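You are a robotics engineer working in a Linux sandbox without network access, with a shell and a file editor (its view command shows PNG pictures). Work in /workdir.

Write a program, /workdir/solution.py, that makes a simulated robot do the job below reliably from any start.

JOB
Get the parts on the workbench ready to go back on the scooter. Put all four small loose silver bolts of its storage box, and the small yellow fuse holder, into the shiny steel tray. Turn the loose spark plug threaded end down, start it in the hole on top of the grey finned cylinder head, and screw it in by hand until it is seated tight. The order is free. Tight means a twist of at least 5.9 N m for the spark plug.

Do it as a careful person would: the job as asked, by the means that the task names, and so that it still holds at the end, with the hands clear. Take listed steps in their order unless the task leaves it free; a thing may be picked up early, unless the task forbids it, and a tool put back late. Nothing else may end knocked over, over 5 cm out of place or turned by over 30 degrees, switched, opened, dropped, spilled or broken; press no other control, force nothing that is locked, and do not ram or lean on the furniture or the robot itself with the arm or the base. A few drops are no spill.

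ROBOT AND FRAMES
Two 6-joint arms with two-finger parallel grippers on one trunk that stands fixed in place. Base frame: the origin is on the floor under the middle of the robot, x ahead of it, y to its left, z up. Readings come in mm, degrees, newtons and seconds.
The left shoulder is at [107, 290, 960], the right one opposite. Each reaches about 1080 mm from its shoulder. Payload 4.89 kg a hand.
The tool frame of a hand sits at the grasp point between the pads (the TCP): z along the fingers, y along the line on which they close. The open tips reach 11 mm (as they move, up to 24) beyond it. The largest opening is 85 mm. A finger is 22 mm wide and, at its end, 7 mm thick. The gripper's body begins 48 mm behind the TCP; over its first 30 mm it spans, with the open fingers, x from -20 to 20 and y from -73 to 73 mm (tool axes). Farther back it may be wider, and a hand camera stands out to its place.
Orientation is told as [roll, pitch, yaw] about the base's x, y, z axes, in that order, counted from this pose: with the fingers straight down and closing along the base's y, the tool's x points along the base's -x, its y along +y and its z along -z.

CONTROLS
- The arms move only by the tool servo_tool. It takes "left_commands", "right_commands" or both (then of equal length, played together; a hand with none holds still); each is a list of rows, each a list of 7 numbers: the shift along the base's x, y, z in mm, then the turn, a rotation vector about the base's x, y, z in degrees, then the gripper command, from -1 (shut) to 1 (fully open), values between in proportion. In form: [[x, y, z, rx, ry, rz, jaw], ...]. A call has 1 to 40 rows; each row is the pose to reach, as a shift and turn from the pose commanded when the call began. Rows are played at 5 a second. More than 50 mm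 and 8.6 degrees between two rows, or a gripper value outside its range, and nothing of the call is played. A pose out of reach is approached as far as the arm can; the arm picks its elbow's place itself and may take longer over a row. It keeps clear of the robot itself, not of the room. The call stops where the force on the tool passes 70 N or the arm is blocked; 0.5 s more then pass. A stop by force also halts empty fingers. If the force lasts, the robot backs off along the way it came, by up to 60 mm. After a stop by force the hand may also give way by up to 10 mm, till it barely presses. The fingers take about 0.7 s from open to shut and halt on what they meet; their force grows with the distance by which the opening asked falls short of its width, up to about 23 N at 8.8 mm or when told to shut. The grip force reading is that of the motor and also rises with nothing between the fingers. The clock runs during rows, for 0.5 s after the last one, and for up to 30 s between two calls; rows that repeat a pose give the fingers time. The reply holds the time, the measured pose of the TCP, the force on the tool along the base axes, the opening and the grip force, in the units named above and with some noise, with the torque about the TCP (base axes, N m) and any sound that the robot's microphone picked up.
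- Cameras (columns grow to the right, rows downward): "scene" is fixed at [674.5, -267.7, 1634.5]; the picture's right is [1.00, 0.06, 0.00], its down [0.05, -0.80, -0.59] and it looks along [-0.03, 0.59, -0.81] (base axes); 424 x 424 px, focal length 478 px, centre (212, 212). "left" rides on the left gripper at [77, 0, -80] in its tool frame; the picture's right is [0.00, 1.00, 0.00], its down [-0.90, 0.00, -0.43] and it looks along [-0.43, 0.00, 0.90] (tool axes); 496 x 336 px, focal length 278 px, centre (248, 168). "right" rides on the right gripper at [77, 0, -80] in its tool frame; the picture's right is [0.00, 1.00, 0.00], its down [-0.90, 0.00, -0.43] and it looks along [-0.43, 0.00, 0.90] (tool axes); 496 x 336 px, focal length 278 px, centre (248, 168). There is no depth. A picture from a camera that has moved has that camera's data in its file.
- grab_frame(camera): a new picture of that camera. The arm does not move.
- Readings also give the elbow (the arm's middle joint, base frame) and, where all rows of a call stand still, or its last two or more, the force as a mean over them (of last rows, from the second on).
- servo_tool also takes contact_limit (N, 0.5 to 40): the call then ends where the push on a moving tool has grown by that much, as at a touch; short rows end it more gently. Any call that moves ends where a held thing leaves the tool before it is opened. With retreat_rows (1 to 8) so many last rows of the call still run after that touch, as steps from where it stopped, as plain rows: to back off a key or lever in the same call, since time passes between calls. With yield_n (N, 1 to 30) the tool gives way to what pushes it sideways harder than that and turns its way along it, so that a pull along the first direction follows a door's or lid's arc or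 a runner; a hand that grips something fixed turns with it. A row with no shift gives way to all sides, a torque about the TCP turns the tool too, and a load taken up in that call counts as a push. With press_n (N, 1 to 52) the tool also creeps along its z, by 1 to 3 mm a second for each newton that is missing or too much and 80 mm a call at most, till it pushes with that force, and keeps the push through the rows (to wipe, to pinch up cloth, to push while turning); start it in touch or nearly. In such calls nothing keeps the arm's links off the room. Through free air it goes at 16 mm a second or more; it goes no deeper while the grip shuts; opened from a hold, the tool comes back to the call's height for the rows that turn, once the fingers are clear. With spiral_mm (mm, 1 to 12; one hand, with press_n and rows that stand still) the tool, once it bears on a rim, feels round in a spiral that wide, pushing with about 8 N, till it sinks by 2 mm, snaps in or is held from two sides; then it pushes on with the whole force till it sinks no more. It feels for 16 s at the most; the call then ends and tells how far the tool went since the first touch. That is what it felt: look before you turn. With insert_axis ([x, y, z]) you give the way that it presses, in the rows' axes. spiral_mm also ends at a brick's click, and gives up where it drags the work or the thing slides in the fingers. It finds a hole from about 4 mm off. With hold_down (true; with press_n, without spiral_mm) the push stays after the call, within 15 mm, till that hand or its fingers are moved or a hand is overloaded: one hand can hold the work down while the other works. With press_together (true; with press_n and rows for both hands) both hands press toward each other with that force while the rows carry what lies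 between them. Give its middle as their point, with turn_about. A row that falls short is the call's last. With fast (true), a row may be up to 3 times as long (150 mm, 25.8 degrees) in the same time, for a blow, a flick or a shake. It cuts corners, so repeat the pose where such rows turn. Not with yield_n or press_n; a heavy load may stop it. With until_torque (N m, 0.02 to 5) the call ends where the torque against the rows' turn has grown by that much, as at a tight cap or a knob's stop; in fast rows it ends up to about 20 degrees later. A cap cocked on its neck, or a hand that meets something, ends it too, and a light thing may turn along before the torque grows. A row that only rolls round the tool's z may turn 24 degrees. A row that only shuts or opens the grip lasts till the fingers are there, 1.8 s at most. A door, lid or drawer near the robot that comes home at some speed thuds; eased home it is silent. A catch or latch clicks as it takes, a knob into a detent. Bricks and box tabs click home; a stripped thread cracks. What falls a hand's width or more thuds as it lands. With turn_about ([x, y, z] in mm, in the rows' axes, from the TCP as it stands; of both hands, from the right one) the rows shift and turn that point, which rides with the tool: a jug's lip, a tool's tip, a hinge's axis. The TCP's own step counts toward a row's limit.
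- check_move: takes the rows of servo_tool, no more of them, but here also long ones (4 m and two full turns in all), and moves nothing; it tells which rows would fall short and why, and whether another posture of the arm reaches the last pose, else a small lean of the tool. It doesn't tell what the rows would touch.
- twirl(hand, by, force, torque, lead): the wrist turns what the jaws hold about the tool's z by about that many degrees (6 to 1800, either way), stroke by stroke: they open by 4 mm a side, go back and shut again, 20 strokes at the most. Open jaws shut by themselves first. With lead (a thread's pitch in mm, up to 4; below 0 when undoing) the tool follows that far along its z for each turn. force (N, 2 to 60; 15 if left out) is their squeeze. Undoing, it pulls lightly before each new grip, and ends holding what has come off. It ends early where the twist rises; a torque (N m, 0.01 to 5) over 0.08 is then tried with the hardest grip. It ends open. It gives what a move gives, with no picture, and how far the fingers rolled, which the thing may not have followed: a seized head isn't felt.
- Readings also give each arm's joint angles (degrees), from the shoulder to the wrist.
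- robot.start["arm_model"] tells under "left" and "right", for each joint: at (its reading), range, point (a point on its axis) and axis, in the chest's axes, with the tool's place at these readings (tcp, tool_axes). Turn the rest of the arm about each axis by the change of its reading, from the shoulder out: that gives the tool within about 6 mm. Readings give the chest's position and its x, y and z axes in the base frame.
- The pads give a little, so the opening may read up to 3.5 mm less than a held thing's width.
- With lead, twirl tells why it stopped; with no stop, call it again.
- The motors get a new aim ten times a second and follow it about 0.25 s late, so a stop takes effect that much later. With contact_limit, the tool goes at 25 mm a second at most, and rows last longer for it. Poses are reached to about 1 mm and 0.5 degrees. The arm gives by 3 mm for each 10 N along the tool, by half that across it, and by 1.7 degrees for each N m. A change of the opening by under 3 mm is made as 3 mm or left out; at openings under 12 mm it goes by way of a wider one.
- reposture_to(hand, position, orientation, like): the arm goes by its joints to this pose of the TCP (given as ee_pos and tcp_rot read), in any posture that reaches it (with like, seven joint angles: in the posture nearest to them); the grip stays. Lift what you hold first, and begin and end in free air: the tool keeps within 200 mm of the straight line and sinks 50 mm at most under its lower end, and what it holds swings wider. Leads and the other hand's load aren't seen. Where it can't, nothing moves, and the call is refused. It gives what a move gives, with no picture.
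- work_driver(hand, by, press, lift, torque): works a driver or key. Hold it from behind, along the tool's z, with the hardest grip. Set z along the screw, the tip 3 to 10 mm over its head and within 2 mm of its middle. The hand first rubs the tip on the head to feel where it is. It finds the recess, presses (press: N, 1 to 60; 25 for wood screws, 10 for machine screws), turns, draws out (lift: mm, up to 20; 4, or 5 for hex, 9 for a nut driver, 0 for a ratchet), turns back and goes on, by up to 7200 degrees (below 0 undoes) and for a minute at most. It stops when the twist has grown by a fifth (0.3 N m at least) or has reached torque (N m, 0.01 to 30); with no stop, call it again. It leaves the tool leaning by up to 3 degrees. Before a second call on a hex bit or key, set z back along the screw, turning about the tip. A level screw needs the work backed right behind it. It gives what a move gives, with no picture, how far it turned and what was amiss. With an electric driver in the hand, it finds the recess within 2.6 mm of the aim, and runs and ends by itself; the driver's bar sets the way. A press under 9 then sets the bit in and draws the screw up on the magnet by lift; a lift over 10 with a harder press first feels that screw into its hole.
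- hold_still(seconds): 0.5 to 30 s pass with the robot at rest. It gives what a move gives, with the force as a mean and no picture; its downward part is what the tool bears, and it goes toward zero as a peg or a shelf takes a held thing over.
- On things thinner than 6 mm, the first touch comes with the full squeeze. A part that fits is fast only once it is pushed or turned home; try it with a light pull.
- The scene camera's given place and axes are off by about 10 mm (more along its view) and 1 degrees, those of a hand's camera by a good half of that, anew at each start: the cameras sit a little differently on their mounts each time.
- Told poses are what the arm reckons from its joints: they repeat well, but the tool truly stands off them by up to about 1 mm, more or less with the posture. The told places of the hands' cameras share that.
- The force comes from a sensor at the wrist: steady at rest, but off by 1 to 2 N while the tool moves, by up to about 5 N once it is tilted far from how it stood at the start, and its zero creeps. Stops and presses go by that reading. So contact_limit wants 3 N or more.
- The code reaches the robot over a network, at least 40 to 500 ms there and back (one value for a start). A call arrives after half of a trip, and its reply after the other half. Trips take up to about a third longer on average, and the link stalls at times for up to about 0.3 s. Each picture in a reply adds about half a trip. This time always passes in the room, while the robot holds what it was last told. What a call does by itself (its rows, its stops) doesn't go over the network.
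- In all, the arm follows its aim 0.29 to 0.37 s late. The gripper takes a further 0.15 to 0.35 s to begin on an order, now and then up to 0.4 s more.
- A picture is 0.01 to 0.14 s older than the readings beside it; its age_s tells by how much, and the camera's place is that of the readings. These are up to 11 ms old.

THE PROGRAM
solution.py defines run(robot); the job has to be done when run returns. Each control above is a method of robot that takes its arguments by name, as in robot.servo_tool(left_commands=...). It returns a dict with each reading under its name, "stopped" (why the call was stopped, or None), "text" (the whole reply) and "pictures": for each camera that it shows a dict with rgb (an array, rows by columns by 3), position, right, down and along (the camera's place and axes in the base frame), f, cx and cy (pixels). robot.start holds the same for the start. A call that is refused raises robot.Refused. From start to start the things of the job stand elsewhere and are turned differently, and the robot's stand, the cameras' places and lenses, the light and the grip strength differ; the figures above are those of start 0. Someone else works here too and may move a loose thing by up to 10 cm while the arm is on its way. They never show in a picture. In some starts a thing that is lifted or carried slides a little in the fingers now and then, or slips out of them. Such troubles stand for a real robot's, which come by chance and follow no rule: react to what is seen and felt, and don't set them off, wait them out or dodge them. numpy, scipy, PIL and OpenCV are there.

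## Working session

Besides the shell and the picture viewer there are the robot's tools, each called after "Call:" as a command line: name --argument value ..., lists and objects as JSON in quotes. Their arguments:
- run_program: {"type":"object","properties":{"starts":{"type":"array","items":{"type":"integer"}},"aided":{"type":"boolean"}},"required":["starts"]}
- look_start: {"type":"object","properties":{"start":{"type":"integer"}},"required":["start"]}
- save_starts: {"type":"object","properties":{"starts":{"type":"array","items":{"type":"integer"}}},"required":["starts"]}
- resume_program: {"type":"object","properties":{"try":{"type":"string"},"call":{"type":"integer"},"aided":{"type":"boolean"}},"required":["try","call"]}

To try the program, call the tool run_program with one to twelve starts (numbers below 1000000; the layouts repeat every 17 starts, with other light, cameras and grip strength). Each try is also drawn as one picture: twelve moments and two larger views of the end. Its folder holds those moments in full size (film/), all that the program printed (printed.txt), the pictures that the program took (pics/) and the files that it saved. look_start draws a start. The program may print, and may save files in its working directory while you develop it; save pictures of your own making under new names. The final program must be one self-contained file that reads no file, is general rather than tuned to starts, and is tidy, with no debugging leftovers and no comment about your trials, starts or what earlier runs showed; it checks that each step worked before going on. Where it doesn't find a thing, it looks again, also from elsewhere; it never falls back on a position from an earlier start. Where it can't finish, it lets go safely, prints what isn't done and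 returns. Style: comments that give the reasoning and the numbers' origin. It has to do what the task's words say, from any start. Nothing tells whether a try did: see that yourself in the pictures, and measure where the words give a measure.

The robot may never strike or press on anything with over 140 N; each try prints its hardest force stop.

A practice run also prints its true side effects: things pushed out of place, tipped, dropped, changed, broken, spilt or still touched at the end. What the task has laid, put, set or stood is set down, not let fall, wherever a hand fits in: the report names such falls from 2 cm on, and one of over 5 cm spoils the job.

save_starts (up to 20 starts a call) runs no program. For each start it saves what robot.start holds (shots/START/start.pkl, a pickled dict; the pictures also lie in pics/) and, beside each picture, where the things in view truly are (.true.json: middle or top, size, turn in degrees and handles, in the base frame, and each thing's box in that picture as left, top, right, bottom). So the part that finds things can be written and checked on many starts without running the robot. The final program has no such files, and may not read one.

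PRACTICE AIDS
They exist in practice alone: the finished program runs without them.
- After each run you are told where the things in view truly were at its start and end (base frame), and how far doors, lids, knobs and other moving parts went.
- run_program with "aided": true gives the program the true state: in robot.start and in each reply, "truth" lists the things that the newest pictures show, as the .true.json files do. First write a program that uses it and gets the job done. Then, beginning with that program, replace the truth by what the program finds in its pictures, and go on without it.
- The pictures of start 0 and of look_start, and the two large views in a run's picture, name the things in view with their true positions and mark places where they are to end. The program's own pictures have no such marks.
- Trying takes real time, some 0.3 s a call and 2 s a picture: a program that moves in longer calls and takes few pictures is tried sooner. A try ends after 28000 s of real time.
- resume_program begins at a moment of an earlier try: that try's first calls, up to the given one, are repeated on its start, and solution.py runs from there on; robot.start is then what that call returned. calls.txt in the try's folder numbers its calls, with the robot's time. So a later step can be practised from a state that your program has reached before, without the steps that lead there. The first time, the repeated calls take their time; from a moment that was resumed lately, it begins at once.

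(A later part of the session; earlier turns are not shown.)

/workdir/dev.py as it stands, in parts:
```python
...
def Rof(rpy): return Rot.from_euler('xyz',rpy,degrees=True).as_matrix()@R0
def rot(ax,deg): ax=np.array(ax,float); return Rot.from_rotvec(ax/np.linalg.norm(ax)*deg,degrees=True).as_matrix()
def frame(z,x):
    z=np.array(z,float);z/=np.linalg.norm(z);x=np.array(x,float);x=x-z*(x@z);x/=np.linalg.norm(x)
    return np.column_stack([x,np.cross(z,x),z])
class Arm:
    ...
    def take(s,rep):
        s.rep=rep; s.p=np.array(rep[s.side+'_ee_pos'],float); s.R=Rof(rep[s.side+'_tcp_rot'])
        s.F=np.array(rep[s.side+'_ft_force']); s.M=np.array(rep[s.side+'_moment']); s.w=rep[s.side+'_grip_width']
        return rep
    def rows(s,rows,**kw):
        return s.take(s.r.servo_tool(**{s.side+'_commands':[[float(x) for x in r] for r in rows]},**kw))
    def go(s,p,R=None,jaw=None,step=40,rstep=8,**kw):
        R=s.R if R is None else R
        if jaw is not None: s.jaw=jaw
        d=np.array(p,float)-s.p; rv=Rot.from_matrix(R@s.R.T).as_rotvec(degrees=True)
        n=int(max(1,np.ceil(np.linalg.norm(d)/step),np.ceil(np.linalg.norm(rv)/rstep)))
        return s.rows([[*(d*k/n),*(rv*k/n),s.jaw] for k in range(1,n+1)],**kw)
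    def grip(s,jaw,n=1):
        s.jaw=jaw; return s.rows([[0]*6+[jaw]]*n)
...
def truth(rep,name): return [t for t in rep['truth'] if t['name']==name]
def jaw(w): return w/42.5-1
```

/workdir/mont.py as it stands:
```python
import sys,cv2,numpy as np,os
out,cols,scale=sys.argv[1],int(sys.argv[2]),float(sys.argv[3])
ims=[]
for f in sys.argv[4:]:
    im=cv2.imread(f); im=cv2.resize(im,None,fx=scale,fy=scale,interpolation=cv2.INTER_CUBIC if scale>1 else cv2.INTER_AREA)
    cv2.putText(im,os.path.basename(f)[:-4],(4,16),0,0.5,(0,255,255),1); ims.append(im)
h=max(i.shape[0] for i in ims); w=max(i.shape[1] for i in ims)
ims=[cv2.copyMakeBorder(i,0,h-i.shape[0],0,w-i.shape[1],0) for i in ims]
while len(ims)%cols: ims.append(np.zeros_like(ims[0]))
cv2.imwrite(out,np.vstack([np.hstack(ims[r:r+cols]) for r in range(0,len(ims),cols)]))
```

View /workdir/v/a.png

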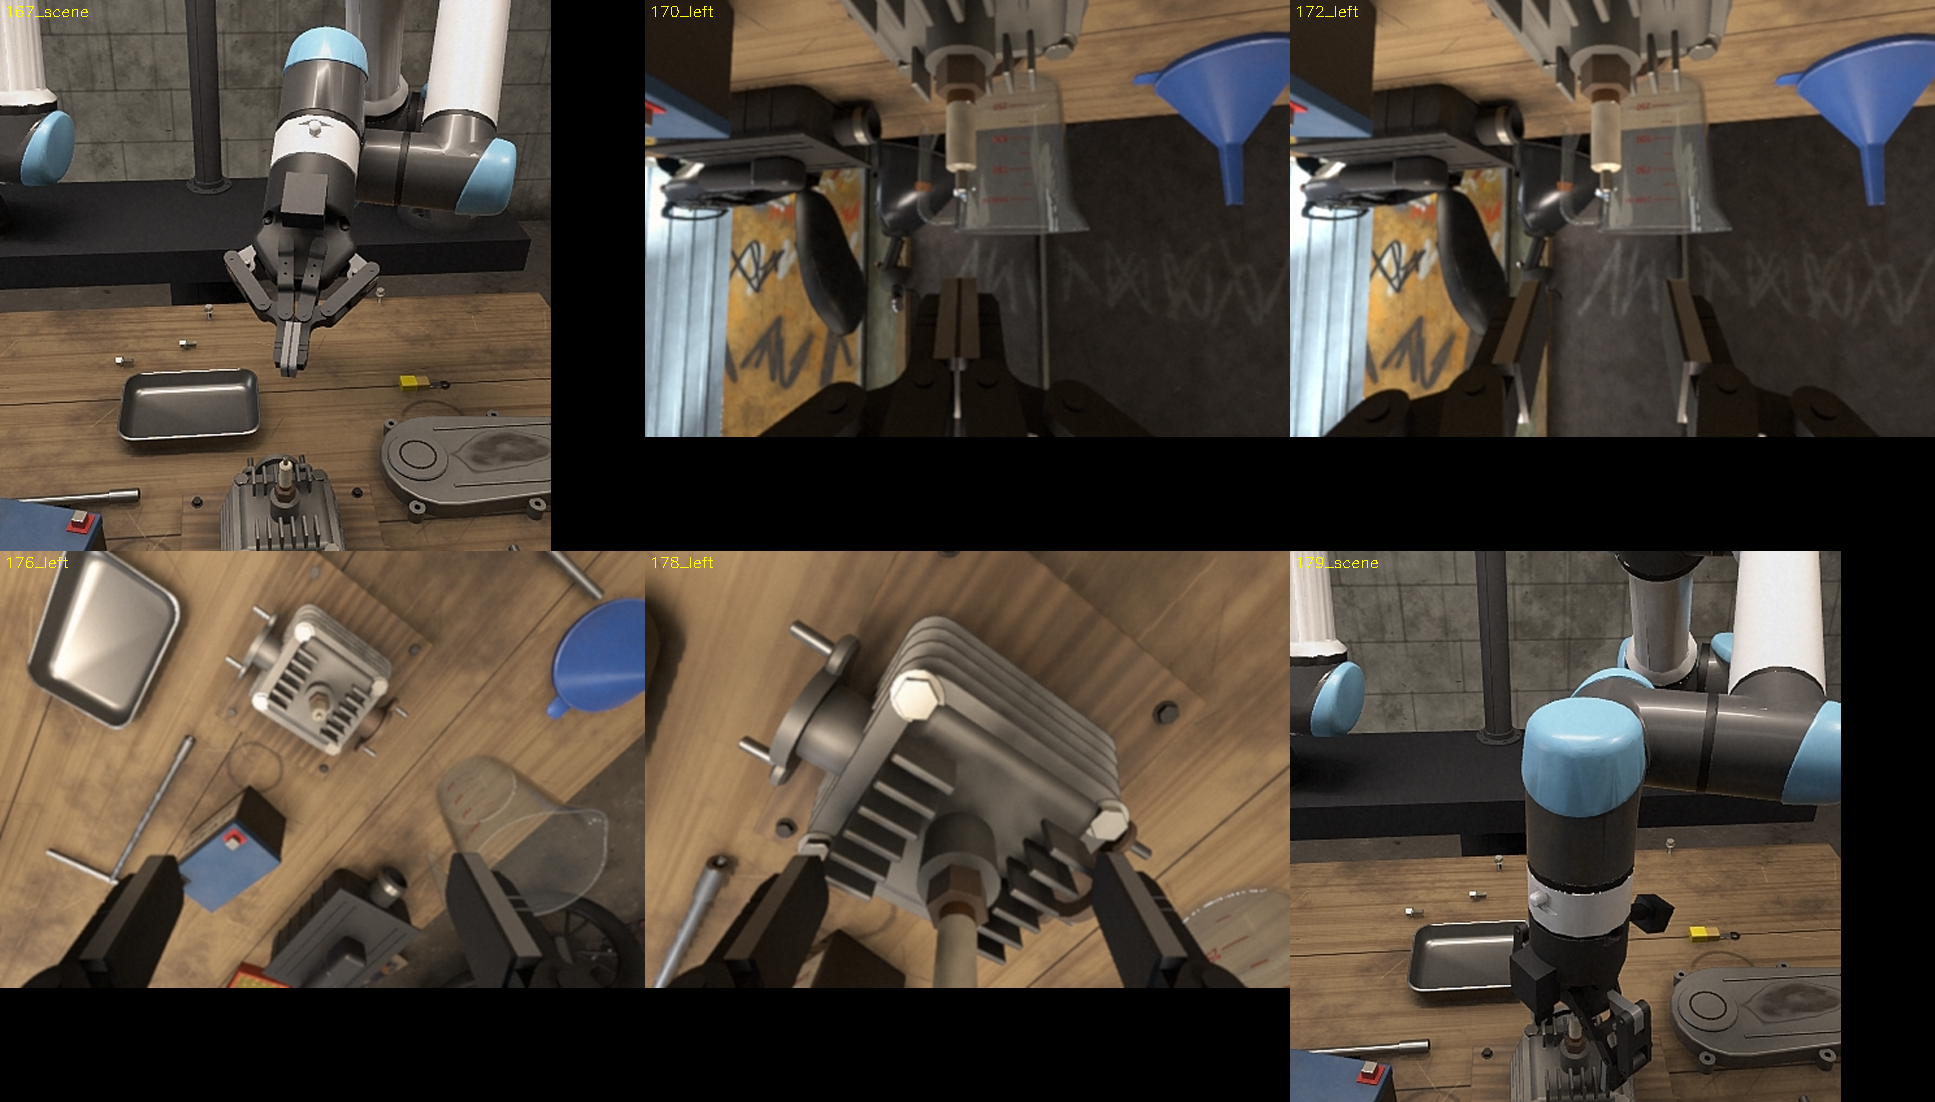

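```bash
cd /workdir; cat > solution.py <<'EOF'
import sys; sys.path.insert(0,'/workdir')
from dev import *
def tp(robot,cam='left'):
    r=robot.grab_frame(camera=cam)
    for n in ('spark plug','plug spanner'):
        t=truth(r,n);print('   ',n[:6],[(a['centre'],a['yaw'],a['tilt'],a['foot_top_z']) for a in t],end='')
    print()
    return t[0] if t else None
def sh(L,tag=''): print(tag,L.p,L.rep['left_tcp_rot'],'F',L.F,'M',L.M,L.w,(L.rep['stopped'] or '')[:60],[l for l in L.rep['text'].split('\n') if not l.startswith(('left','right','chest','clock','stopped'))])
def run(robot):
    L=Arm(robot,'left',-1)
    L.grip(jaw(35))
    L.go(L.p+[0,0,100])
    a=np.radians(35)
    Rg=frame([0,np.sin(a),-np.cos(a)],[0,1,0])
    tip=np.array([840,345,807.5]); p=tip-Rg[:,2]*24
    L.go(p+[0,0,190],Rg)
    L.go(p+[0,0,20],Rg);
    L.go(p,Rg,step=10,contact_limit=5);sh(L,'down')
    L.grip(-1);sh(L,'grip')
    ax=np.array([0,np.cos(np.radians(4)),np.sin(np.radians(4))])
    mouth=L.R.T@(np.array([840,357,811])+77.5*ax-L.p); axl=L.R.T@ax
    L.go(L.p+[0,0,30]);sh(L,'lift')
    L.go(L.p+[0,0,120]);sh(L)
    L.go([700,300,1000])
    Ri=rot([1,0,0],-94)@Rg
    L.go([700,300,1080],Ri);sh(L)
    Ri=rot([0,0,1],77)@Ri
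    L.go([650,200,1080],Ri);sh(L)
    L.go(np.array([750,70,960])-Ri@mouth,Ri);
    L.go(np.array([750,70,950])-Ri@mouth,Ri);sh(L);t=tp(robot)
    if L.w<10: return
    L.go(L.p+[750-t['centre'][0],70-t['centre'][1],0],Ri)
    L.go(L.p+[0,0,-56],step=3,contact_limit=6);sh(L,'down');t=tp(robot)
    if t['foot_top_z'][0]>902:
        for d in (4,-8,4):
            L.rows([[0,0,0,0,0,d*i/4,-1] for i in range(1,5)],turn_about=[float(v) for v in np.array([750,70,L.p[2]])-L.p],press_n=5,insert_axis=[0,0,-1]);sh(L,'wiggle');t=tp(robot)
            if t['foot_top_z'][0]<902: break
    L.grip(jaw(40));sh(L,'open');t=tp(robot)
    L.go(L.p-L.R[:,2]*70);
    L.go(L.p+[0,0,70],jaw=1);
    yaw=t['yaw']-90+35
    L.go([750,70,1120],Rof([0,0,yaw]));sh(L);t=tp(robot)
    z=t['foot_top_z'][1]-5
    L.go([750,70,z+1],step=10,contact_limit=5);sh(L);t=tp(robot);tp(robot,'scene')
    for k in range(30):
        L.rows([[0,0,0,0,0,-1.5,1],[0,0,0,0,0,-3,1],[0,0,0,0,0,-3,1],[0,0,0,0,0,-3,1]]);sh(L)
        if k%3==0: tp(robot)
        if abs(L.M[2])>6.5 or L.rep['stopped']: break
    tp(robot);tp(robot,'scene')
EOF
```

```text
(no output)
```

Call:
resume_program --try "007_start1" --call 121 --aided true

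```text
start 1: the program ran to its end; ended at 513 s after 46 calls; force stops 0; side effects: plug spanner was pushed out of place; plug spanner is still touched; picture: runs/013_start1/film.png
truly, at the start (base frame, mm): box bolt middle [450.0, -107.0, 807.0], turned -93.0 degrees; parts tray middle [550.0, -20.0, 812.0], turned -90.0 degrees; box bolt middle [420.0, -27.0, 807.0], turned -96.0 degrees; box bolt middle [331.0, 251.0, 811.0], turned 37.0 degrees; box bolt middle [356.0, 1.0, 811.0], turned -106.0 degrees; fuse holder middle [517.0, 269.0, 806.0], turned 89.0 degrees; cylinder head middle [750.0, 70.0, 849.0], turned -90.0 degrees; drive case cover middle [650.0, 319.0, 813.0], turned -90.0 degrees; spark plug middle [516.0, 130.0, 808.0], turned -90.0 degrees; plug spanner middle [840.0, 357.0, 811.0], turned 0.0 degrees; scooter battery middle [770.0, -150.0, 850.0], turned -15.0 degrees; 8 mm T-wrench middle [665.0, -202.0, 806.0], turned 0.0 degrees
truly, at the end (base frame, mm): box bolt middle [450.0, -107.0, 807.0], turned -93.0 degrees; parts tray middle [550.0, -20.0, 812.0], turned -90.0 degrees; box bolt middle [420.0, -27.0, 807.0], turned -96.0 degrees; fuse holder middle [517.0, 269.0, 806.0], turned 89.0 degrees; cylinder head middle [750.0, 70.0, 849.0], turned -90.0 degrees; plug spanner middle [750.0, 70.0, 975.0], turned 62.0 degrees; scooter battery middle [770.0, -150.0, 850.0], turned -15.0 degrees; measuring jug middle [990.0, 50.0, 872.0], turned -90.0 degrees; drive case cover middle [650.0, 319.0, 813.0], turned -90.0 degrees; 8 mm T-wrench middle [665.0, -202.0, 806.0], turned 0.0 degrees; funnel middle [990.0, 250.0, 862.0], turned -90.0 degrees; air box lid middle [980.0, -220.0, 871.0], turned -90.0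 degrees; air filter box middle [980.0, -200.0, 825.0], turned -90.0 degrees

    spark  [([750.0, 70.0, 912.0], 17.0, 0, [879.0, 945.0])]    plug s [([750.0, 70.0, 975.0], 77.0, 0, [898.0, 1053.0])]
open [ 732.8   73.4 1000.2] [0.1, -59.3, -13.1] F [6.6 4.1 0.3] M [-0.31  0.44 -0.61] 40.0  []
    spark  [([750.0, 70.0, 912.0], 17.0, 0, [879.0, 945.0])]    plug s [([750.0, 70.0, 975.0], 77.0, 0, [898.0, 1053.0])]
 [ 750.4   69.8 1119.6] [0.0, 0.1, 21.6] F [0.5 0.1 0.1] M [-0.01  0.07  0.  ] 85.3  []
    spark  [([750.0, 70.0, 912.0], 17.0, 0, [879.0, 945.0])]    plug s [([750.0, 70.0, 975.0], 77.0, 0, [898.0, 1053.0])]
 [ 750.4   69.7 1049.5] [0.0, 0.1, 21.6] F [ 0.5 -0.1  0.2] M [0.02 0.07 0.01] 85.3  []
    spark  [([750.0, 70.0, 912.0], 17.0, 0, [879.0, 945.0])]    plug s [([750.0, 70.0, 975.0], 77.0, 0, [898.0, 1053.0])]
    spark  []    plug s [([750.0, 70.0, 975.0], 77.0, 0, [898.0, 1053.0])]
 [ 750.4   69.7 1049.5] [0.0, 0.1, 18.8] F [ 0.4 -0.1  0.3] M [0.02 0.06 0.  ] 85.3  []
    spark  []    plug s [([750.0, 70.0, 975.0], 77.0, 0, [898.0, 1053.0])]
 [ 750.4   69.7 1049.5] [0.0, 0.1, 15.9] F [0.4 0.1 0.3] M [0.   0.05 0.  ] 85.3  []
 [ 750.4   69.6 1049.5] [0.0, 0.1, 12.9] F [ 0.4 -0.2  0.2] M [0.04 0.05 0.  ] 85.3  []
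 [ 750.4   69.6 1049.5] [0.0, 0.1, 9.8] F [ 0.5 -0.1  0.3] M [0.01 0.07 0.  ] 85.3  []
    spark  []    plug s [([750.0, 70.0, 975.0], 77.0, 0, [898.0, 1053.0])]
 [ 750.3   69.6 1049.5] [0.0, 0.1, 6.8] F [ 0.2 -0.1  0.2] M [0.04 0.06 0.01] 85.3  []
 [ 750.2   69.6 1049.6] [0.0, 0.1, 3.9] F [ 0.4 -0.4  0.5] M [0.07 0.1  0.03] 85.3  []
 [ 750.1   69.6 1049.6] [0.0, 0.1, 2.5] F [-0.2 -0.2  0.1] M [0.04 0.1  0.92] 85.3  []
    spark  []    plug s [([750.0, 70.0, 975.0], 72.0, 0, [898.0, 1053.0])]
 [ 750.    69.7 1049.6] [0.0, 0.1, 0.9] F [ 0.2 -0.3  0. ] M [-0.01  0.1   1.7 ] 85.3  []
 [ 749.9   69.8 1049.6] [0.0, 0.1, -0.7] F [ 0.3 -1.2  0.2] M [0.05 0.11 2.52] 85.3  []
 [ 749.9   69.8 1049.6] [0.0, 0.1, -2.3] F [ 0.3 -1.3  0. ] M [0.   0.12 3.37] 85.3  []
    spark  []    plug s [([750.0, 70.0, 975.0], 68.0, 0, [898.0, 1053.0])]
 [ 749.9   69.8 1049.6] [0.0, 0.1, -3.8] F [-0.1 -1.7 -0.1] M [0.   0.08 4.28] 85.3  []
 [ 749.9   69.8 1049.6] [0.0, 0.2, -5.4] F [ 0.  -2.3  0.2] M [0.02 0.11 5.27] 85.3  []
 [ 750.    69.9 1049.6] [-0.1, 0.2, -8.3] F [-0.6 -3.6  0.1] M [0.06 0.09 7.1 ] 85.3  []
    spark  []    plug s [([750.0, 70.0, 975.0], 62.0, 0, [898.0, 1053.0])]
    spark  []    plug s [([750.0, 70.0, 975.0], 62.0, 0, [898.0, 1053.0])]
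    spark  []    plug s [([750.0, 70.0, 975.0], 62.0, 0, [898.0, 1053.0])]
```

```bash
cd /workdir; cat $(ls -d runs/* | tail -1)/printed.txt
```

```text
down [839.8 331.7 826.7] [-0.1, 35.1, -90.1] F [3.3 0.7 0.4] M [-0.16  0.38  0.3 ] 35.1  []
grip [839.7 331.7 826.7] [0.5, 35.0, -89.8] F [3.1 0.6 0.2] M [-0.19  0.35  0.3 ] 12.0  []
lift [839.6 332.2 856.6] [0.5, 35.0, -89.8] F [ 3.7  0.6 -2.8] M [-0.12  0.42  0.32] 12.0  []
 [839.5 332.  976.1] [0.4, 35.0, -89.8] F [ 3.3  0.3 -2.8] M [-0.1   0.37  0.29] 12.0  []
 [ 700.3  300.1 1080. ] [0.2, -59.0, -90.2] F [-0.2 -0.1 -4.4] M [-0.02 -0.09  0.02] 12.0  []
 [ 650.   200.7 1079.8] [-1.2, -59.1, -12.1] F [ 6.6  4.7 -3.1] M [-0.35  0.45 -0.68] 12.0  []
 [ 732.9   74.4 1052. ] [0.1, -59.0, -13.1] F [ 6.   4.4 -2.9] M [-0.34  0.41 -0.61] 12.0  []
    spark  [([750.0, 70.0, 912.0], 17.0, 0, [879.0, 945.0])]    plug s [([750.0, 71.0, 1027.0], 77.0, 0, [949.0, 1105.0])]
down [ 732.8   73.4 1000.2] [0.1, -59.3, -13.1] F [6.7 4.2 0.2] M [-0.34  0.42 -0.61] 12.0 stopped in row 19 (left hand): the force on the tool changed []
    spark  [([750.0, 70.0, 912.0], 17.0, 0, [879.0, 945.0])]    plug s [([750.0, 70.0, 975.0], 77.0, 0, [898.0, 1053.0])]
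open [ 732.8   73.4 1000.2] [0.1, -59.3, -13.1] F [6.6 4.1 0.3] M [-0.31  0.44 -0.61] 40.0  []
    spark  [([750.0, 70.0, 912.0], 17.0, 0, [879.0, 945.0])]    plug s [([750.0, 70.0, 975.0], 77.0, 0, [898.0, 1053.0])]
 [ 750.4   69.8 1119.6] [0.0, 0.1, 21.6] F [0.5 0.1 0.1] M [-0.01  0.07  0.  ] 85.3  []
    spark  [([750.0, 70.0, 912.0], 17.0, 0, [879.0, 945.0])]    plug s [([750.0, 70.0, 975.0], 77.0, 0, [898.0, 1053.0])]
 [ 750.4   69.7 1049.5] [0.0, 0.1, 21.6] F [ 0.5 -0.1  0.2] M [0.02 0.07 0.01] 85.3  []
    spark  [([750.0, 70.0, 912.0], 17.0, 0, [879.0, 945.0])]    plug s [([750.0, 70.0, 975.0], 77.0, 0, [898.0, 1053.0])]
    spark  []    plug s [([750.0, 70.0, 975.0], 77.0, 0, [898.0, 1053.0])]
 [ 750.4   69.7 1049.5] [0.0, 0.1, 18.8] F [ 0.4 -0.1  0.3] M [0.02 0.06 0.  ] 85.3  []
    spark  []    plug s [([750.0, 70.0, 975.0], 77.0, 0, [898.0, 1053.0])]
 [ 750.4   69.7 1049.5] [0.0, 0.1, 15.9] F [0.4 0.1 0.3] M [0.   0.05 0.  ] 85.3  []
 [ 750.4   69.6 1049.5] [0.0, 0.1, 12.9] F [ 0.4 -0.2  0.2] M [0.04 0.05 0.  ] 85.3  []
 [ 750.4   69.6 1049.5] [0.0, 0.1, 9.8] F [ 0.5 -0.1  0.3] M [0.01 0.07 0.  ] 85.3  []
    spark  []    plug s [([750.0, 70.0, 975.0], 77.0, 0, [898.0, 1053.0])]
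 [ 750.3   69.6 1049.5] [0.0, 0.1, 6.8] F [ 0.2 -0.1  0.2] M [0.04 0.06 0.01] 85.3  []
 [ 750.2   69.6 1049.6] [0.0, 0.1, 3.9] F [ 0.4 -0.4  0.5] M [0.07 0.1  0.03] 85.3  []
 [ 750.1   69.6 1049.6] [0.0, 0.1, 2.5] F [-0.2 -0.2  0.1] M [0.04 0.1  0.92] 85.3  []
    spark  []    plug s [([750.0, 70.0, 975.0], 72.0, 0, [898.0, 1053.0])]
 [ 750.    69.7 1049.6] [0.0, 0.1, 0.9] F [ 0.2 -0.3  0. ] M [-0.01  0.1   1.7 ] 85.3  []
 [ 749.9   69.8 1049.6] [0.0, 0.1, -0.7] F [ 0.3 -1.2  0.2] M [0.05 0.11 2.52] 85.3  []
 [ 749.9   69.8 1049.6] [0.0, 0.1, -2.3] F [ 0.3 -1.3  0. ] M [0.   0.12 3.37] 85.3  []
    spark  []    plug s [([750.0, 70.0, 975.0], 68.0, 0, [898.0, 1053.0])]
 [ 749.9   69.8 1049.6] [0.0, 0.1, -3.8] F [-0.1 -1.7 -0.1] M [0.   0.08 4.28] 85.3  []
 [ 749.9   69.8 1049.6] [0.0, 0.2, -5.4] F [ 0.  -2.3  0.2] M [0.02 0.11 5.27] 85.3  []
 [ 750.    69.9 1049.6] [-0.1, 0.2, -8.3] F [-0.6 -3.6  0.1] M [0.06 0.09 7.1 ] 85.3  []
    spark  []    plug s [([750.0, 70.0, 975.0], 62.0, 0, [898.0, 1053.0])]
    spark  []    plug s [([750.0, 70.0, 975.0], 62.0, 0, [898.0, 1053.0])]
    spark  []    plug s [([750.0, 70.0, 975.0], 62.0, 0, [898.0, 1053.0])]
```

```bash
cd /workdir; tail -1 runs/013_start1/calls.txt; cat > solution.py <<'EOF'
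import sys; sys.path.insert(0,'/workdir')
from dev import *
def tp(robot,cam='left'):
    r=robot.grab_frame(camera=cam)
    for n in ('spark plug','plug spanner'):
        t=truth(r,n);print('   ',n[:6],[(a['centre'],a['yaw'],a['tilt'],a['foot_top_z']) for a in t],end='')
    print()
    return t[0] if t else None
def sh(L,tag=''): print(tag,L.p,L.rep['left_tcp_rot'],'F',L.F,'M',L.M,L.w,(L.rep['stopped'] or '')[:160],[l for l in L.rep['text'].split('\n') if not l.startswith(('left','right','chest','clock','stopped'))])
def run(robot):
    L=Arm(robot,'left',1)
    L.take(robot.hold_still(seconds=3));sh(L)
    for k in range(7):
        L.rows([[0,0,0,0,0,-1.5,1],[0,0,0,0,0,-3,1],[0,0,0,0,0,-3,1],[0,0,0,0,0,-3,1]]);sh(L);tp(robot)
        if abs(L.M[2])>11 or L.rep['stopped']: break
    L.rows([[0,0,0,0,0,3*i,1] for i in range(1,13)]);sh(L);t=tp(robot)
    L.go(L.p+[0,0,70])
    a=np.radians(59); az=np.radians(t['yaw']-90)
    z=np.array([np.cos(az)*np.sin(a),np.sin(az)*np.sin(a),-np.cos(a)])
    Ri=frame(z,[0,0,-1]); p=np.array([750,70,988])-z*22
    L.go(p-z*70+[0,0,70],Ri,jaw(40));L.go(p-z*70);L.go(p,step=10,contact_limit=5);sh(L);L.grip(-1);sh(L)
    L.go(L.p+[0,0,60],step=3,contact_limit=12);sh(L);tp(robot)
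EOF
```

```text
167 513.1 s grab_frame
```

Call:
resume_program --try "013_start1" --call 167 --aided true

```text
start 1: the program ran to its end; ended at 540 s after 16 calls; force stops 0; side effects: plug spanner was pushed out of place; plug spanner is still touched; picture: runs/014_start1/film.png
truly, at the start (base frame, mm): box bolt middle [450.0, -107.0, 807.0], turned -93.0 degrees; parts tray middle [550.0, -20.0, 812.0], turned -90.0 degrees; box bolt middle [420.0, -27.0, 807.0], turned -96.0 degrees; box bolt middle [331.0, 251.0, 811.0], turned 37.0 degrees; box bolt middle [356.0, 1.0, 811.0], turned -106.0 degrees; fuse holder middle [517.0, 269.0, 806.0], turned 89.0 degrees; cylinder head middle [750.0, 70.0, 849.0], turned -90.0 degrees; drive case cover middle [650.0, 319.0, 813.0], turned -90.0 degrees; spark plug middle [516.0, 130.0, 808.0], turned -90.0 degrees; plug spanner middle [840.0, 357.0, 811.0], turned 0.0 degrees; scooter battery middle [770.0, -150.0, 850.0], turned -15.0 degrees; 8 mm T-wrench middle [665.0, -202.0, 806.0], turned 0.0 degrees
truly, at the end (base frame, mm): box bolt middle [450.0, -107.0, 807.0], turned -93.0 degrees; parts tray middle [550.0, -20.0, 812.0], turned -90.0 degrees; box bolt middle [420.0, -27.0, 807.0], turned -96.0 degrees; box bolt middle [356.0, 1.0, 811.0], turned -106.0 degrees; fuse holder middle [517.0, 269.0, 806.0], turned 89.0 degrees; cylinder head middle [750.0, 70.0, 849.0], turned -90.0 degrees; plug spanner middle [750.0, 71.0, 1032.0], turned 60.0 degrees; spark plug middle [750.0, 70.0, 912.0], turned 1.0 degrees; scooter battery middle [770.0, -150.0, 850.0], turned -15.0 degrees; measuring jug middle [990.0, 50.0, 872.0], turned -90.0 degrees; drive case cover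 middle [650.0, 319.0, 813.0], turned -90.0 degrees; 8 mm T-wrench middle [665.0, -202.0, 806.0], turned 0.0 degrees; air box lid middle [980.0, -220.0, 871.0], turned -90.0 degrees
 [ 750.    70.1 1058.8] [-0.2, 0.4, -8.4] F [-0.6 -3.1 -0.1] M [0.02 0.1  6.8 ] 85.5  []
 [ 750.    70.2 1058.8] [-0.3, 0.1, -11.2] F [-0.8 -4.5 -0.2] M [-0.04  0.14  8.63] 85.5  []
    spark  []    plug s [([750.0, 70.0, 975.0], 59.0, 0, [898.0, 1053.0])]
 [ 750.    70.2 1058.9] [-0.3, 0.1, -14.0] F [-1.6 -5.6 -0.2] M [ 0.11  0.03 10.2 ] 85.5  []
    spark  []    plug s [([750.0, 70.0, 975.0], 57.0, 0, [898.0, 1053.0])]
 [ 750.2   70.4 1058.9] [-0.2, 0.1, -16.3] F [ -3.4 -10.9   0. ] M [ 0.15  0.07 19.56] 85.5  []
    spark  []    plug s [([750.0, 70.0, 975.0], 55.0, 0, [898.0, 1053.0])]
 [ 750.    70.2 1059. ] [-0.1, 0.1, 9.9] F [ 1.3  0.2 -0.1] M [-0.03  0.18  0.  ] 85.3  []
    spark  []    plug s [([750.0, 70.0, 975.0], 57.0, 0, [898.0, 1053.0])]
 [734.2  80.  998.6] [0.2, -58.6, -33.2] F [ 5.1  3.6 -0.7] M [-0.3   0.23 -0.66] 40.3  []
 [734.2  80.  998.5] [0.3, -58.6, -33.2] F [ 4.8  3.6 -0.5] M [-0.31  0.24 -0.63] 12.0  []
 [ 734.4   80.  1058.3] [0.3, -58.7, -33.3] F [ 5.2  3.7 -3.6] M [-0.28  0.26 -0.69] 12.0  []
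    spark  [([750.0, 70.0, 912.0], 1.0, 0, [879.0, 945.0])]    plug s [([750.0, 71.0, 1032.0], 60.0, 0, [955.0, 1110.0])]
```

```bash
cd /workdir; cat $(ls -d runs/* | tail -1)/printed.txt
```

```text
 [ 750.    70.1 1058.8] [-0.2, 0.4, -8.4] F [-0.6 -3.1 -0.1] M [0.02 0.1  6.8 ] 85.5  []
 [ 750.    70.2 1058.8] [-0.3, 0.1, -11.2] F [-0.8 -4.5 -0.2] M [-0.04  0.14  8.63] 85.5  []
    spark  []    plug s [([750.0, 70.0, 975.0], 59.0, 0, [898.0, 1053.0])]
 [ 750.    70.2 1058.9] [-0.3, 0.1, -14.0] F [-1.6 -5.6 -0.2] M [ 0.11  0.03 10.2 ] 85.5  []
    spark  []    plug s [([750.0, 70.0, 975.0], 57.0, 0, [898.0, 1053.0])]
 [ 750.2   70.4 1058.9] [-0.2, 0.1, -16.3] F [ -3.4 -10.9   0. ] M [ 0.15  0.07 19.56] 85.5  []
    spark  []    plug s [([750.0, 70.0, 975.0], 55.0, 0, [898.0, 1053.0])]
 [ 750.    70.2 1059. ] [-0.1, 0.1, 9.9] F [ 1.3  0.2 -0.1] M [-0.03  0.18  0.  ] 85.3  []
    spark  []    plug s [([750.0, 70.0, 975.0], 57.0, 0, [898.0, 1053.0])]
 [734.2  80.  998.6] [0.2, -58.6, -33.2] F [ 5.1  3.6 -0.7] M [-0.3   0.23 -0.66] 40.3  []
 [734.2  80.  998.5] [0.3, -58.6, -33.2] F [ 4.8  3.6 -0.5] M [-0.31  0.24 -0.63] 12.0  []
 [ 734.4   80.  1058.3] [0.3, -58.7, -33.3] F [ 5.2  3.7 -3.6] M [-0.28  0.26 -0.69] 12.0  []
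    spark  [([750.0, 70.0, 912.0], 1.0, 0, [879.0, 945.0])]    plug s [([750.0, 71.0, 1032.0], 60.0, 0, [955.0, 1110.0])]
```

```bash
mkdir -p /workdir/src; cd /workdir
cat > src/a_motion.py <<'EOF'
import numpy as np
import cv2
from scipy import ndimage, optimize
from scipy.spatial.transform import Rotation

UP = np.array([0.0, 0.0, 1.0])
TOOL_DOWN = np.diag([-1.0, 1.0, -1.0])      # the tool's axes at roll, pitch, yaw = 0


class Trouble(Exception):
    """A step did not work; the message says what was seen or felt."""


def unit(v):
    return np.asarray(v, float) / np.linalg.norm(v)


def turn(rotvec):
    """Rotation matrix of a rotation vector in degrees."""
    return cv2.Rodrigues(np.radians(np.asarray(rotvec, float)))[0]


def rotvec(R):
    return Rotation.from_matrix(R).as_rotvec(degrees=True)


def heading(deg):
    return np.array([np.cos(np.radians(deg)), np.sin(np.radians(deg)), 0.0])


def bearing(v):
    return float(np.degrees(np.arctan2(v[1], v[0])))


def wrap(deg, period=360.0):
    return (deg + period / 2) % period - period / 2


def at(xy, z):
    return np.array([xy[0], xy[1], z], float)


def attitude(yaw, lean=(0.0, 0.0, 0.0)):
    """Tool axes: fingers down and turned by yaw, then swung toward the level vector lean by its length in degrees."""
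    return turn(np.cross(lean, UP)) @ turn(yaw * UP) @ TOOL_DOWN


def yaw_and_lean(R):
    """The inverse of attitude."""
    level = at(R[:, 2], 0)
    lean = level / max(np.linalg.norm(level), 1e-9) * np.degrees(np.arccos(np.clip(-R[2, 2], -1, 1)))
    return bearing(-(turn(np.cross(lean, UP)).T @ R)[:, 0]), lean


class Chain:
    """An arm's kinematics from robot.start["arm_model"], to plan within reach and joint limits."""

    def __init__(self, start, side):
        model = start["arm_model"][side]
        chest, axes = np.array(start["chest position"]), np.array(start["chest axes"]).T
        self.used = [i for i, (low, high) in enumerate(model["range"]) if high > low]
        self.q0 = np.array(model["at"])[self.used]
        self.points = np.array(model["point"])[self.used] @ axes.T + chest
        self.axes = np.array([unit(a) for a in np.array(model["axis"])[self.used] @ axes.T])
        self.tcp, self.tool = axes @ model["tcp"] + chest, axes @ np.array(model["tool_axes"]).T
        self.base = self.points[0]
        # Stay 4 degrees off all stops, and well off the stretched elbow and the flat wrist, where the arm loses a direction.
        self.low, self.high = (np.array(model["range"])[self.used] + [4, -4]).T
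        self.low[2] = 14
        self.low[4], self.high[4] = 20, 160

    def forward(self, q):
        R, t, points, axes = np.eye(3), np.zeros(3), [], []
        for point, axis, change in zip(self.points, self.axes, q - self.q0):
            points.append(R @ point + t)
            axes.append(R @ axis)
            R = R @ turn(axis * change)
            t = points[-1] - R @ point
        return R @ self.tcp + t, R @ self.tool, np.array(points), np.array(axes)

    def follow(self, q, poses):
        """Joint angles at the end of a row of near poses, or None if it leaves the arm's range."""
        for p, R in poses:
            for _ in range(12):
                tcp, tool, points, axes = self.forward(q)
                miss = np.r_[p - tcp, 200 * cv2.Rodrigues(R @ tool.T)[0].ravel()]    # 200 mm weighs a radian
                if np.abs(miss).max() < 0.5:
                    break
                J = np.vstack([np.cross(axes, tcp - points).T, 200 * axes.T])
                q = q + np.clip(np.degrees(np.linalg.solve(J.T @ J + 25 * np.eye(6), J.T @ miss)), -20, 20)
            else:
                return None
            if (q < self.low).any() or (q > self.high).any():
                return None
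        return q

    def route(self, q, start, goal, step=45.0):
        """Poses of a straight move, with the wrist going round the way its stops allow; and the last joint angles."""
        (p0, R0), (p1, R1) = start, goal
        (yaw0, lean0), (yaw1, lean1) = yaw_and_lean(R0), yaw_and_lean(R1)
        short = wrap(yaw1 - yaw0)
        for spin in (short, short - np.copysign(360, short)):
            swing = np.linalg.norm(lean1 - lean0)
            # Rows may be 50 mm and 8.6 degrees apart.
            n = int(np.ceil(max(np.linalg.norm(p1 - p0) / step, (abs(spin) + swing) / 8, 1)))
            poses = [(p0 + (p1 - p0) * s, attitude(yaw0 + spin * s, lean0 + (lean1 - lean0) * s))
                     for s in np.arange(1, n + 1) / n]
            end = self.follow(q, poses)
            if end is not None:
                return poses, end
        return None, None


class Arm:
    """One arm with its gripper, force sensor and camera."""

    def __init__(self, robot, side):
        self.robot, self.side = robot, side
        self.chain = Chain(robot.start, side)
        self.jaw = 1.0
        self.read(robot.start)

    def read(self, reply):
        get = lambda name: reply[f"{self.side}_{name}"]
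        self.p = np.array(get("ee_pos"), float)
        self.R = Rotation.from_euler("xyz", get("tcp_rot"), degrees=True).as_matrix() @ TOOL_DOWN
        self.q = np.array(get("joint angles"), float)[self.chain.used]
        self.force, self.moment = np.array(get("ft_force"), float), np.array(get("moment"), float)
        self.width = float(get("grip_width"))
        self.stopped = reply["stopped"]
        self.reply = reply

    def play(self, rows, **options):
        """Plays rows of shift and turn with the present jaw command; tells why they were stopped, if so."""
        rows = [[float(v) for v in row] + [self.jaw] for row in rows]
        self.read(self.robot.servo_tool(**{f"{self.side}_commands": rows}, **options))
        return self.stopped

    def set_jaw(self, opening):
        self.jaw = float(np.clip(opening / 42.5 - 1, -1, 1))

    def grip(self, opening):
        self.set_jaw(opening)
        self.play([np.zeros(6)])
        return self.width

    def reaches(self, *poses):
        """Whether the arm can go through these poses, one after the other, from where it is."""
        q, here = self.q, (self.p, self.R)
        for pose in poses:
            q, here = self.chain.route(q, here, pose, step=100)[1], pose
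            if q is None:
                return False
        return True

    def move(self, p, R=None, step=45.0, **options):
        p, R = np.asarray(p, float), self.R if R is None else R
        poses = self.chain.route(self.q, (self.p, self.R), (p, R), step)[0]
        if poses is None:
            raise Trouble(f"the {self.side} arm does not reach {np.round(p)}")
        while poses:
            # A call takes 40 rows, and its rotation vectors are unique only below half a turn.
            turns = [rotvec(Rk @ self.R.T) for _, Rk in poses[:40]]
            n = next((k for k, t in enumerate(turns) if np.linalg.norm(t) > 165), len(turns))
            if self.play([np.r_[pk - self.p, t] for (pk, _), t in zip(poses[:n], turns)], **options):
                return self.stopped
            poses = poses[n:]
        return None
EOF
cat > solution.py <<'EOF'
import sys,time,pickle; sys.path.insert(0,'/workdir/src')
from a_motion import *
np.set_printoptions(precision=1,suppress=True,linewidth=160)
def run(robot):
    t0=time.time()
    A={s:Arm(robot,s) for s in ('left','right')}
    shots=[]; T={}
    def note(r):
        for t in r.get('truth',[]): T[(t['name'],tuple(t['centre']))]=t
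    note(robot.start)
    def shot(a,tag):
        r=robot.grab_frame(camera=a.side); note(r)
        shots.append(dict(tag=tag,side=a.side,p=a.p,R=a.R,q=a.q,width=a.width,pic=r['pictures'][a.side],truth=r.get('truth')))
    def go(a,p,R):
        try:
            a.move(p,R)
        except Trouble as e:
            print(e); return False
        if np.linalg.norm(a.p-p)>3 or a.stopped: print('short',a.side,p,a.p,a.stopped)
        return True
    park={'left':[350,480,1150],'right':[350,-480,1150]}
    for s in A: go(A[s],np.array(park[s],float),attitude(0))
    r=robot.check_move(left_commands=[[-100,-300,-300,0,0,0,1],[-250,-200,-300,0,0,0,1],[800,0,0,0,0,0,1]]);print({k:v for k,v in r.items() if k!='truth'})
    r=robot.check_move(left_commands=[[100,0,0,0,0,0,1]]);print({k:v for k,v in r.items() if k!='truth'})
    for s,sg in (('right',-1),('left',1)):
        a=A[s]
        for x,y in ((300,130),(500,130),(700,130),(700,400),(500,400)):
            if go(a,np.array([x,y*sg,1080.]),attitude(0)): shot(a,'survey')
        c=np.array([520,sg*60,800.])
        for yaw,lean in ((-100,0),(100,0),(0,30),(0,-30)):
            R=attitude(yaw,lean*heading(yaw))
            view=R@unit([-0.43-0.15,0,0.9-0.07])*0+R@unit([-0.25,0,0.97])
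            cam=c-view*(330/-view[2]); p=cam-R@[77,0,-80]
            if go(a,p,R): shot(a,'calib')
        go(a,np.array(park[s],float),attitude(0))
    print('survey done',time.time()-t0,a.reply['clock'])
    for s in ('right','left'):
        a=A[s]
        for (n,c),t in list(T.items()):
            if n not in('box bolt','fuse holder','spark plug','parts tray','cylinder head','plug spanner'): continue
            c=np.array(c)
            if min(A,key=lambda k:np.linalg.norm((c-A[k].chain.base)[:2]))!=s and n!='plug spanner': continue
            if n=='plug spanner' and s!='left': continue
            out=bearing(c-a.chain.base)
            h={'parts tray':130,'cylinder head':150,'plug spanner':150}.get(n,70)
            if n=='box bolt' and any(k[0]=='cylinder head' and np.linalg.norm((np.array(k[1])-c)[:2])<190 for k in T): h=120
            for dy in ((-50,50) if n!='plug spanner' else (-20,20)):
                for lean in (0,15,30):
                    R=attitude(out+dy,lean*heading(out)); p=at(c,800+h)+heading(out+dy)*15-heading(out)*np.tan(np.radians(lean))*(h-(98 if n=='cylinder head' else 0))
                    if a.reaches((at(p,1000),R),(p,R)): break
                if dy<0: go(a,at(a.p,max(1000,a.p[2])),a.R); go(a,at(p,1000),R)
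                if go(a,p,R): shot(a,n)
        go(a,at(a.p,1050),a.R)
        go(a,np.array(park[s],float),attitude(0))
    pickle.dump(dict(shots=shots,T=list(T.values()),start=robot.start),open('data.pkl','wb'))
    print('done',time.time()-t0,a.reply['clock'])
EOF
```

```text
(no output)
```

Call:
run_program --starts '[0,6,13]' --aided true

```text
start 0: the program ran to its end; ended at 165 s after 102 calls; force stops 0; side effects: none; picture: runs/015_start0/film.png
truly, at the start (base frame, mm): box bolt middle [818.0, 31.0, 807.0], turned -48.0 degrees; parts tray middle [827.0, 163.0, 812.0], turned -45.0 degrees; box bolt middle [740.0, 66.0, 807.0], turned -51.0 degrees; box bolt middle [650.0, 39.0, 811.0], turned 18.0 degrees; box bolt middle [598.0, 143.0, 811.0], turned 109.0 degrees; fuse holder middle [812.0, 321.0, 806.0], turned -2.0 degrees; cylinder head middle [905.0, 368.0, 849.0], turned -45.0 degrees; drive case cover middle [658.0, 473.0, 813.0], turned -45.0 degrees; plug spanner middle [766.0, 635.0, 811.0], turned 45.0 degrees; lid middle [849.0, 792.0, 1015.0], turned -35.0 degrees; spark plug middle [697.0, 245.0, 808.0], turned -45.0 degrees
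truly, at the end (base frame, mm): box bolt middle [818.0, 31.0, 807.0], turned -48.0 degrees; parts tray middle [827.0, 163.0, 812.0], turned -45.0 degrees; box bolt middle [740.0, 66.0, 807.0], turned -51.0 degrees; box bolt middle [650.0, 39.0, 811.0], turned 18.0 degrees; box bolt middle [598.0, 143.0, 811.0], turned 109.0 degrees; fuse holder middle [812.0, 321.0, 806.0], turned -2.0 degrees; cylinder head middle [905.0, 368.0, 849.0], turned -45.0 degrees
truly, parts that move: left bench drawer slides from 0 (shut) to 340 (open) mm: 0 at the start, 0 to 0 on the way, 0 at the end; right bench drawer slides from 0 (shut) to 340 (open) mm: 0 at the start, 0 to 0 on the way, 0 at the end
{'stopped': None, 'text': "left hand would fall short: row 2, 3 (row 2: the arm would meet the robot's body; short by 93.0 mm and 0.0 degrees; no clear posture reaches the last pose from here)", 'left hand would fall short': "row 2, 3 (row 2: the arm would meet the robot's body; short by 93.0 mm and 0.0 degrees; no clear posture reaches the last pose from here)", 'pictures': {}}
{'stopped': None, 'text': 'every row is in reach', 'every row is in reach': '', 'pictures': {}}
survey done 42.43715572357178 70.3
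short left [820.1 308.3 870. ] [822.8 308.8 876.2] None
short left [823.1 331.1 870. ] [820.6 329.8 863.8] None
done 94.67028880119324 165.3

start 6: the program ran to its end; ended at 155 s after 102 calls; force stops 0; side effects: none; picture: runs/015_start6/film.png
truly, at the start (base frame, mm): box bolt middle [350.0, -7.0, 807.0], turned -93.0 degrees; parts tray middle [472.0, 115.0, 812.0], turned -9.0 degrees; box bolt middle [320.0, 73.0, 807.0], turned -96.0 degrees; box bolt middle [301.0, 116.0, 811.0], turned 21.0 degrees; box bolt middle [230.0, 236.0, 811.0], turned 61.0 degrees; fuse holder middle [254.0, 153.0, 806.0], turned -66.0 degrees; cylinder head middle [650.0, 170.0, 849.0], turned -90.0 degrees; scooter battery middle [670.0, -50.0, 850.0], turned -15.0 degrees; drive case cover middle [550.0, 419.0, 813.0], turned -90.0 degrees; 8 mm T-wrench middle [565.0, -102.0, 806.0], turned 0.0 degrees; plug spanner middle [740.0, 457.0, 811.0], turned 0.0 degrees; spark plug middle [416.0, 230.0, 808.0], turned -90.0 degrees; air box lid middle [880.0, -120.0, 871.0], turned -90.0 degrees; lid middle [910.0, 510.0, 1015.0], turned -80.0 degrees; measuring jug middle [890.0, 150.0, 872.0], turned -90.0 degrees; air filter box middle [880.0, -100.0, 825.0], turned -90.0 degrees
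truly, at the end (base frame, mm): box bolt middle [350.0, -7.0, 807.0], turned -93.0 degrees; parts tray middle [472.0, 115.0, 812.0], turned -9.0 degrees; box bolt middle [320.0, 73.0, 807.0], turned -96.0 degrees; box bolt middle [301.0, 116.0, 811.0], turned 21.0 degrees; box bolt middle [230.0, 236.0, 811.0], turned 61.0 degrees; fuse holder middle [254.0, 153.0, 806.0], turned -66.0 degrees; cylinder head middle [650.0, 170.0, 849.0], turned -90.0 degrees; drive case cover middle [550.0, 419.0, 813.0], turned -90.0 degrees; spark plug middle [416.0, 230.0, 808.0], turned -90.0 degrees
truly, parts that move: left bench drawer slides from 0 (shut) to 340 (open) mm: 0 at the start, 0 to 0 on the way, 0 at the end
{'stopped': None, 'text': "left hand would fall short: row 2, 3 (row 2: the arm would meet the robot's body; short by 94.0 mm and 0.0 degrees; no clear posture reaches the last pose from here)", 'left hand would fall short': "row 2, 3 (row 2: the arm would meet the robot's body; short by 94.0 mm and 0.0 degrees; no clear posture reaches the last pose from here)", 'pictures': {}}
{'stopped': None, 'text': 'every row is in reach', 'every row is in reach': '', 'pictures': {}}
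survey done 40.8823926448822 65.3
done 90.84053778648376 154.6

start 13: the program ran to its end; ended at 161 s after 102 calls; force stops 0; side effects: none; picture: runs/015_start13/film.png
truly, at the start (base frame, mm): box bolt middle [550.0, -307.0, 807.0], turned -93.0 degrees; parts tray middle [650.0, -220.0, 812.0], turned -90.0 degrees; box bolt middle [520.0, -227.0, 807.0], turned -96.0 degrees; box bolt middle [652.0, -5.0, 811.0], turned -148.0 degrees; box bolt middle [523.0, 142.0, 811.0], turned 111.0 degrees; fuse holder middle [451.0, -286.0, 806.0], turned -2.0 degrees; cylinder head middle [850.0, -130.0, 849.0], turned -90.0 degrees; spark plug middle [616.0, -70.0, 808.0], turned -90.0 degrees; drive case cover middle [750.0, 119.0, 813.0], turned -90.0 degrees; 8 mm T-wrench middle [765.0, -402.0, 806.0], turned 0.0 degrees; left bench drawer middle [589.0, -145.0, 670.0], slid to 0.0 (shut 0.0, open 340.0)
truly, at the end (base frame, mm): box bolt middle [550.0, -307.0, 807.0], turned -93.0 degrees; parts tray middle [650.0, -220.0, 812.0], turned -90.0 degrees; box bolt middle [565.0, -148.0, 806.0], turned -173.0 degrees; box bolt middle [652.0, -5.0, 811.0], turned -148.0 degrees; box bolt middle [523.0, 142.0, 811.0], turned 111.0 degrees; fuse holder middle [451.0, -286.0, 806.0], turned -2.0 degrees; cylinder head middle [850.0, -130.0, 849.0], turned -90.0 degrees
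truly, parts that move: left bench drawer slides from 0 (shut) to 340 (open) mm: 0 at the start, 0 to 0 on the way, 0 at the end
{'stopped': None, 'text': "left hand would fall short: row 2, 3 (row 2: the arm would meet the robot's body; short by 94.0 mm and 0.0 degrees; no clear posture reaches the last pose from here)", 'left hand would fall short': "row 2, 3 (row 2: the arm would meet the robot's body; short by 94.0 mm and 0.0 degrees; no clear posture reaches the last pose from here)", 'pictures': {}}
{'stopped': None, 'text': 'every row is in reach', 'every row is in reach': '', 'pictures': {}}
survey done 40.37147116661072 67.8
done 93.88442134857178 161.0
```

```bash
cd /workdir; for d in $(ls -d runs/* | tail -3); do echo $d; cat $d/printed.txt | cut -c1-900; done
```

```text
runs/015_start0
{'stopped': None, 'text': "left hand would fall short: row 2, 3 (row 2: the arm would meet the robot's body; short by 93.0 mm and 0.0 degrees; no clear posture reaches the last pose from here)", 'left hand would fall short': "row 2, 3 (row 2: the arm would meet the robot's body; short by 93.0 mm and 0.0 degrees; no clear posture reaches the last pose from here)", 'pictures': {}}
{'stopped': None, 'text': 'every row is in reach', 'every row is in reach': '', 'pictures': {}}
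survey done 42.43715572357178 70.3
short left [820.1 308.3 870. ] [822.8 308.8 876.2] None
short left [823.1 331.1 870. ] [820.6 329.8 863.8] None
done 94.67028880119324 165.3
runs/015_start13
{'stopped': None, 'text': "left hand would fall short: row 2, 3 (row 2: the arm would meet the robot's body; short by 94.0 mm and 0.0 degrees; no clear posture reaches the last pose from here)", 'left hand would fall short': "row 2, 3 (row 2: the arm would meet the robot's body; short by 94.0 mm and 0.0 degrees; no clear posture reaches the last pose from here)", 'pictures': {}}
{'stopped': None, 'text': 'every row is in reach', 'every row is in reach': '', 'pictures': {}}
survey done 40.37147116661072 67.8
done 93.88442134857178 161.0
runs/015_start6
{'stopped': None, 'text': "left hand would fall short: row 2, 3 (row 2: the arm would meet the robot's body; short by 94.0 mm and 0.0 degrees; no clear posture reaches the last pose from here)", 'left hand would fall short': "row 2, 3 (row 2: the arm would meet the robot's body; short by 94.0 mm and 0.0 degrees; no clear posture reaches the last pose from here)", 'pictures': {}}
{'stopped': None, 'text': 'every row is in reach', 'every row is in reach': '', 'pictures': {}}
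survey done 40.8823926448822 65.3
done 90.84053778648376 154.6
```

```bash
cd /workdir; sed -i "s/if n=='box bolt' and any/if n in('box bolt','fuse holder') and any/; /check_move/d" solution.py; P=runs/015_start13/pics; python3 mont.py v/a.png 4 1 $(ls $P/*.png | tail -n +4| head -18); python3 mont.py v/b.png 4 1 $(ls $P/*.png | tail -n +22)
```

```text
(no output)
```

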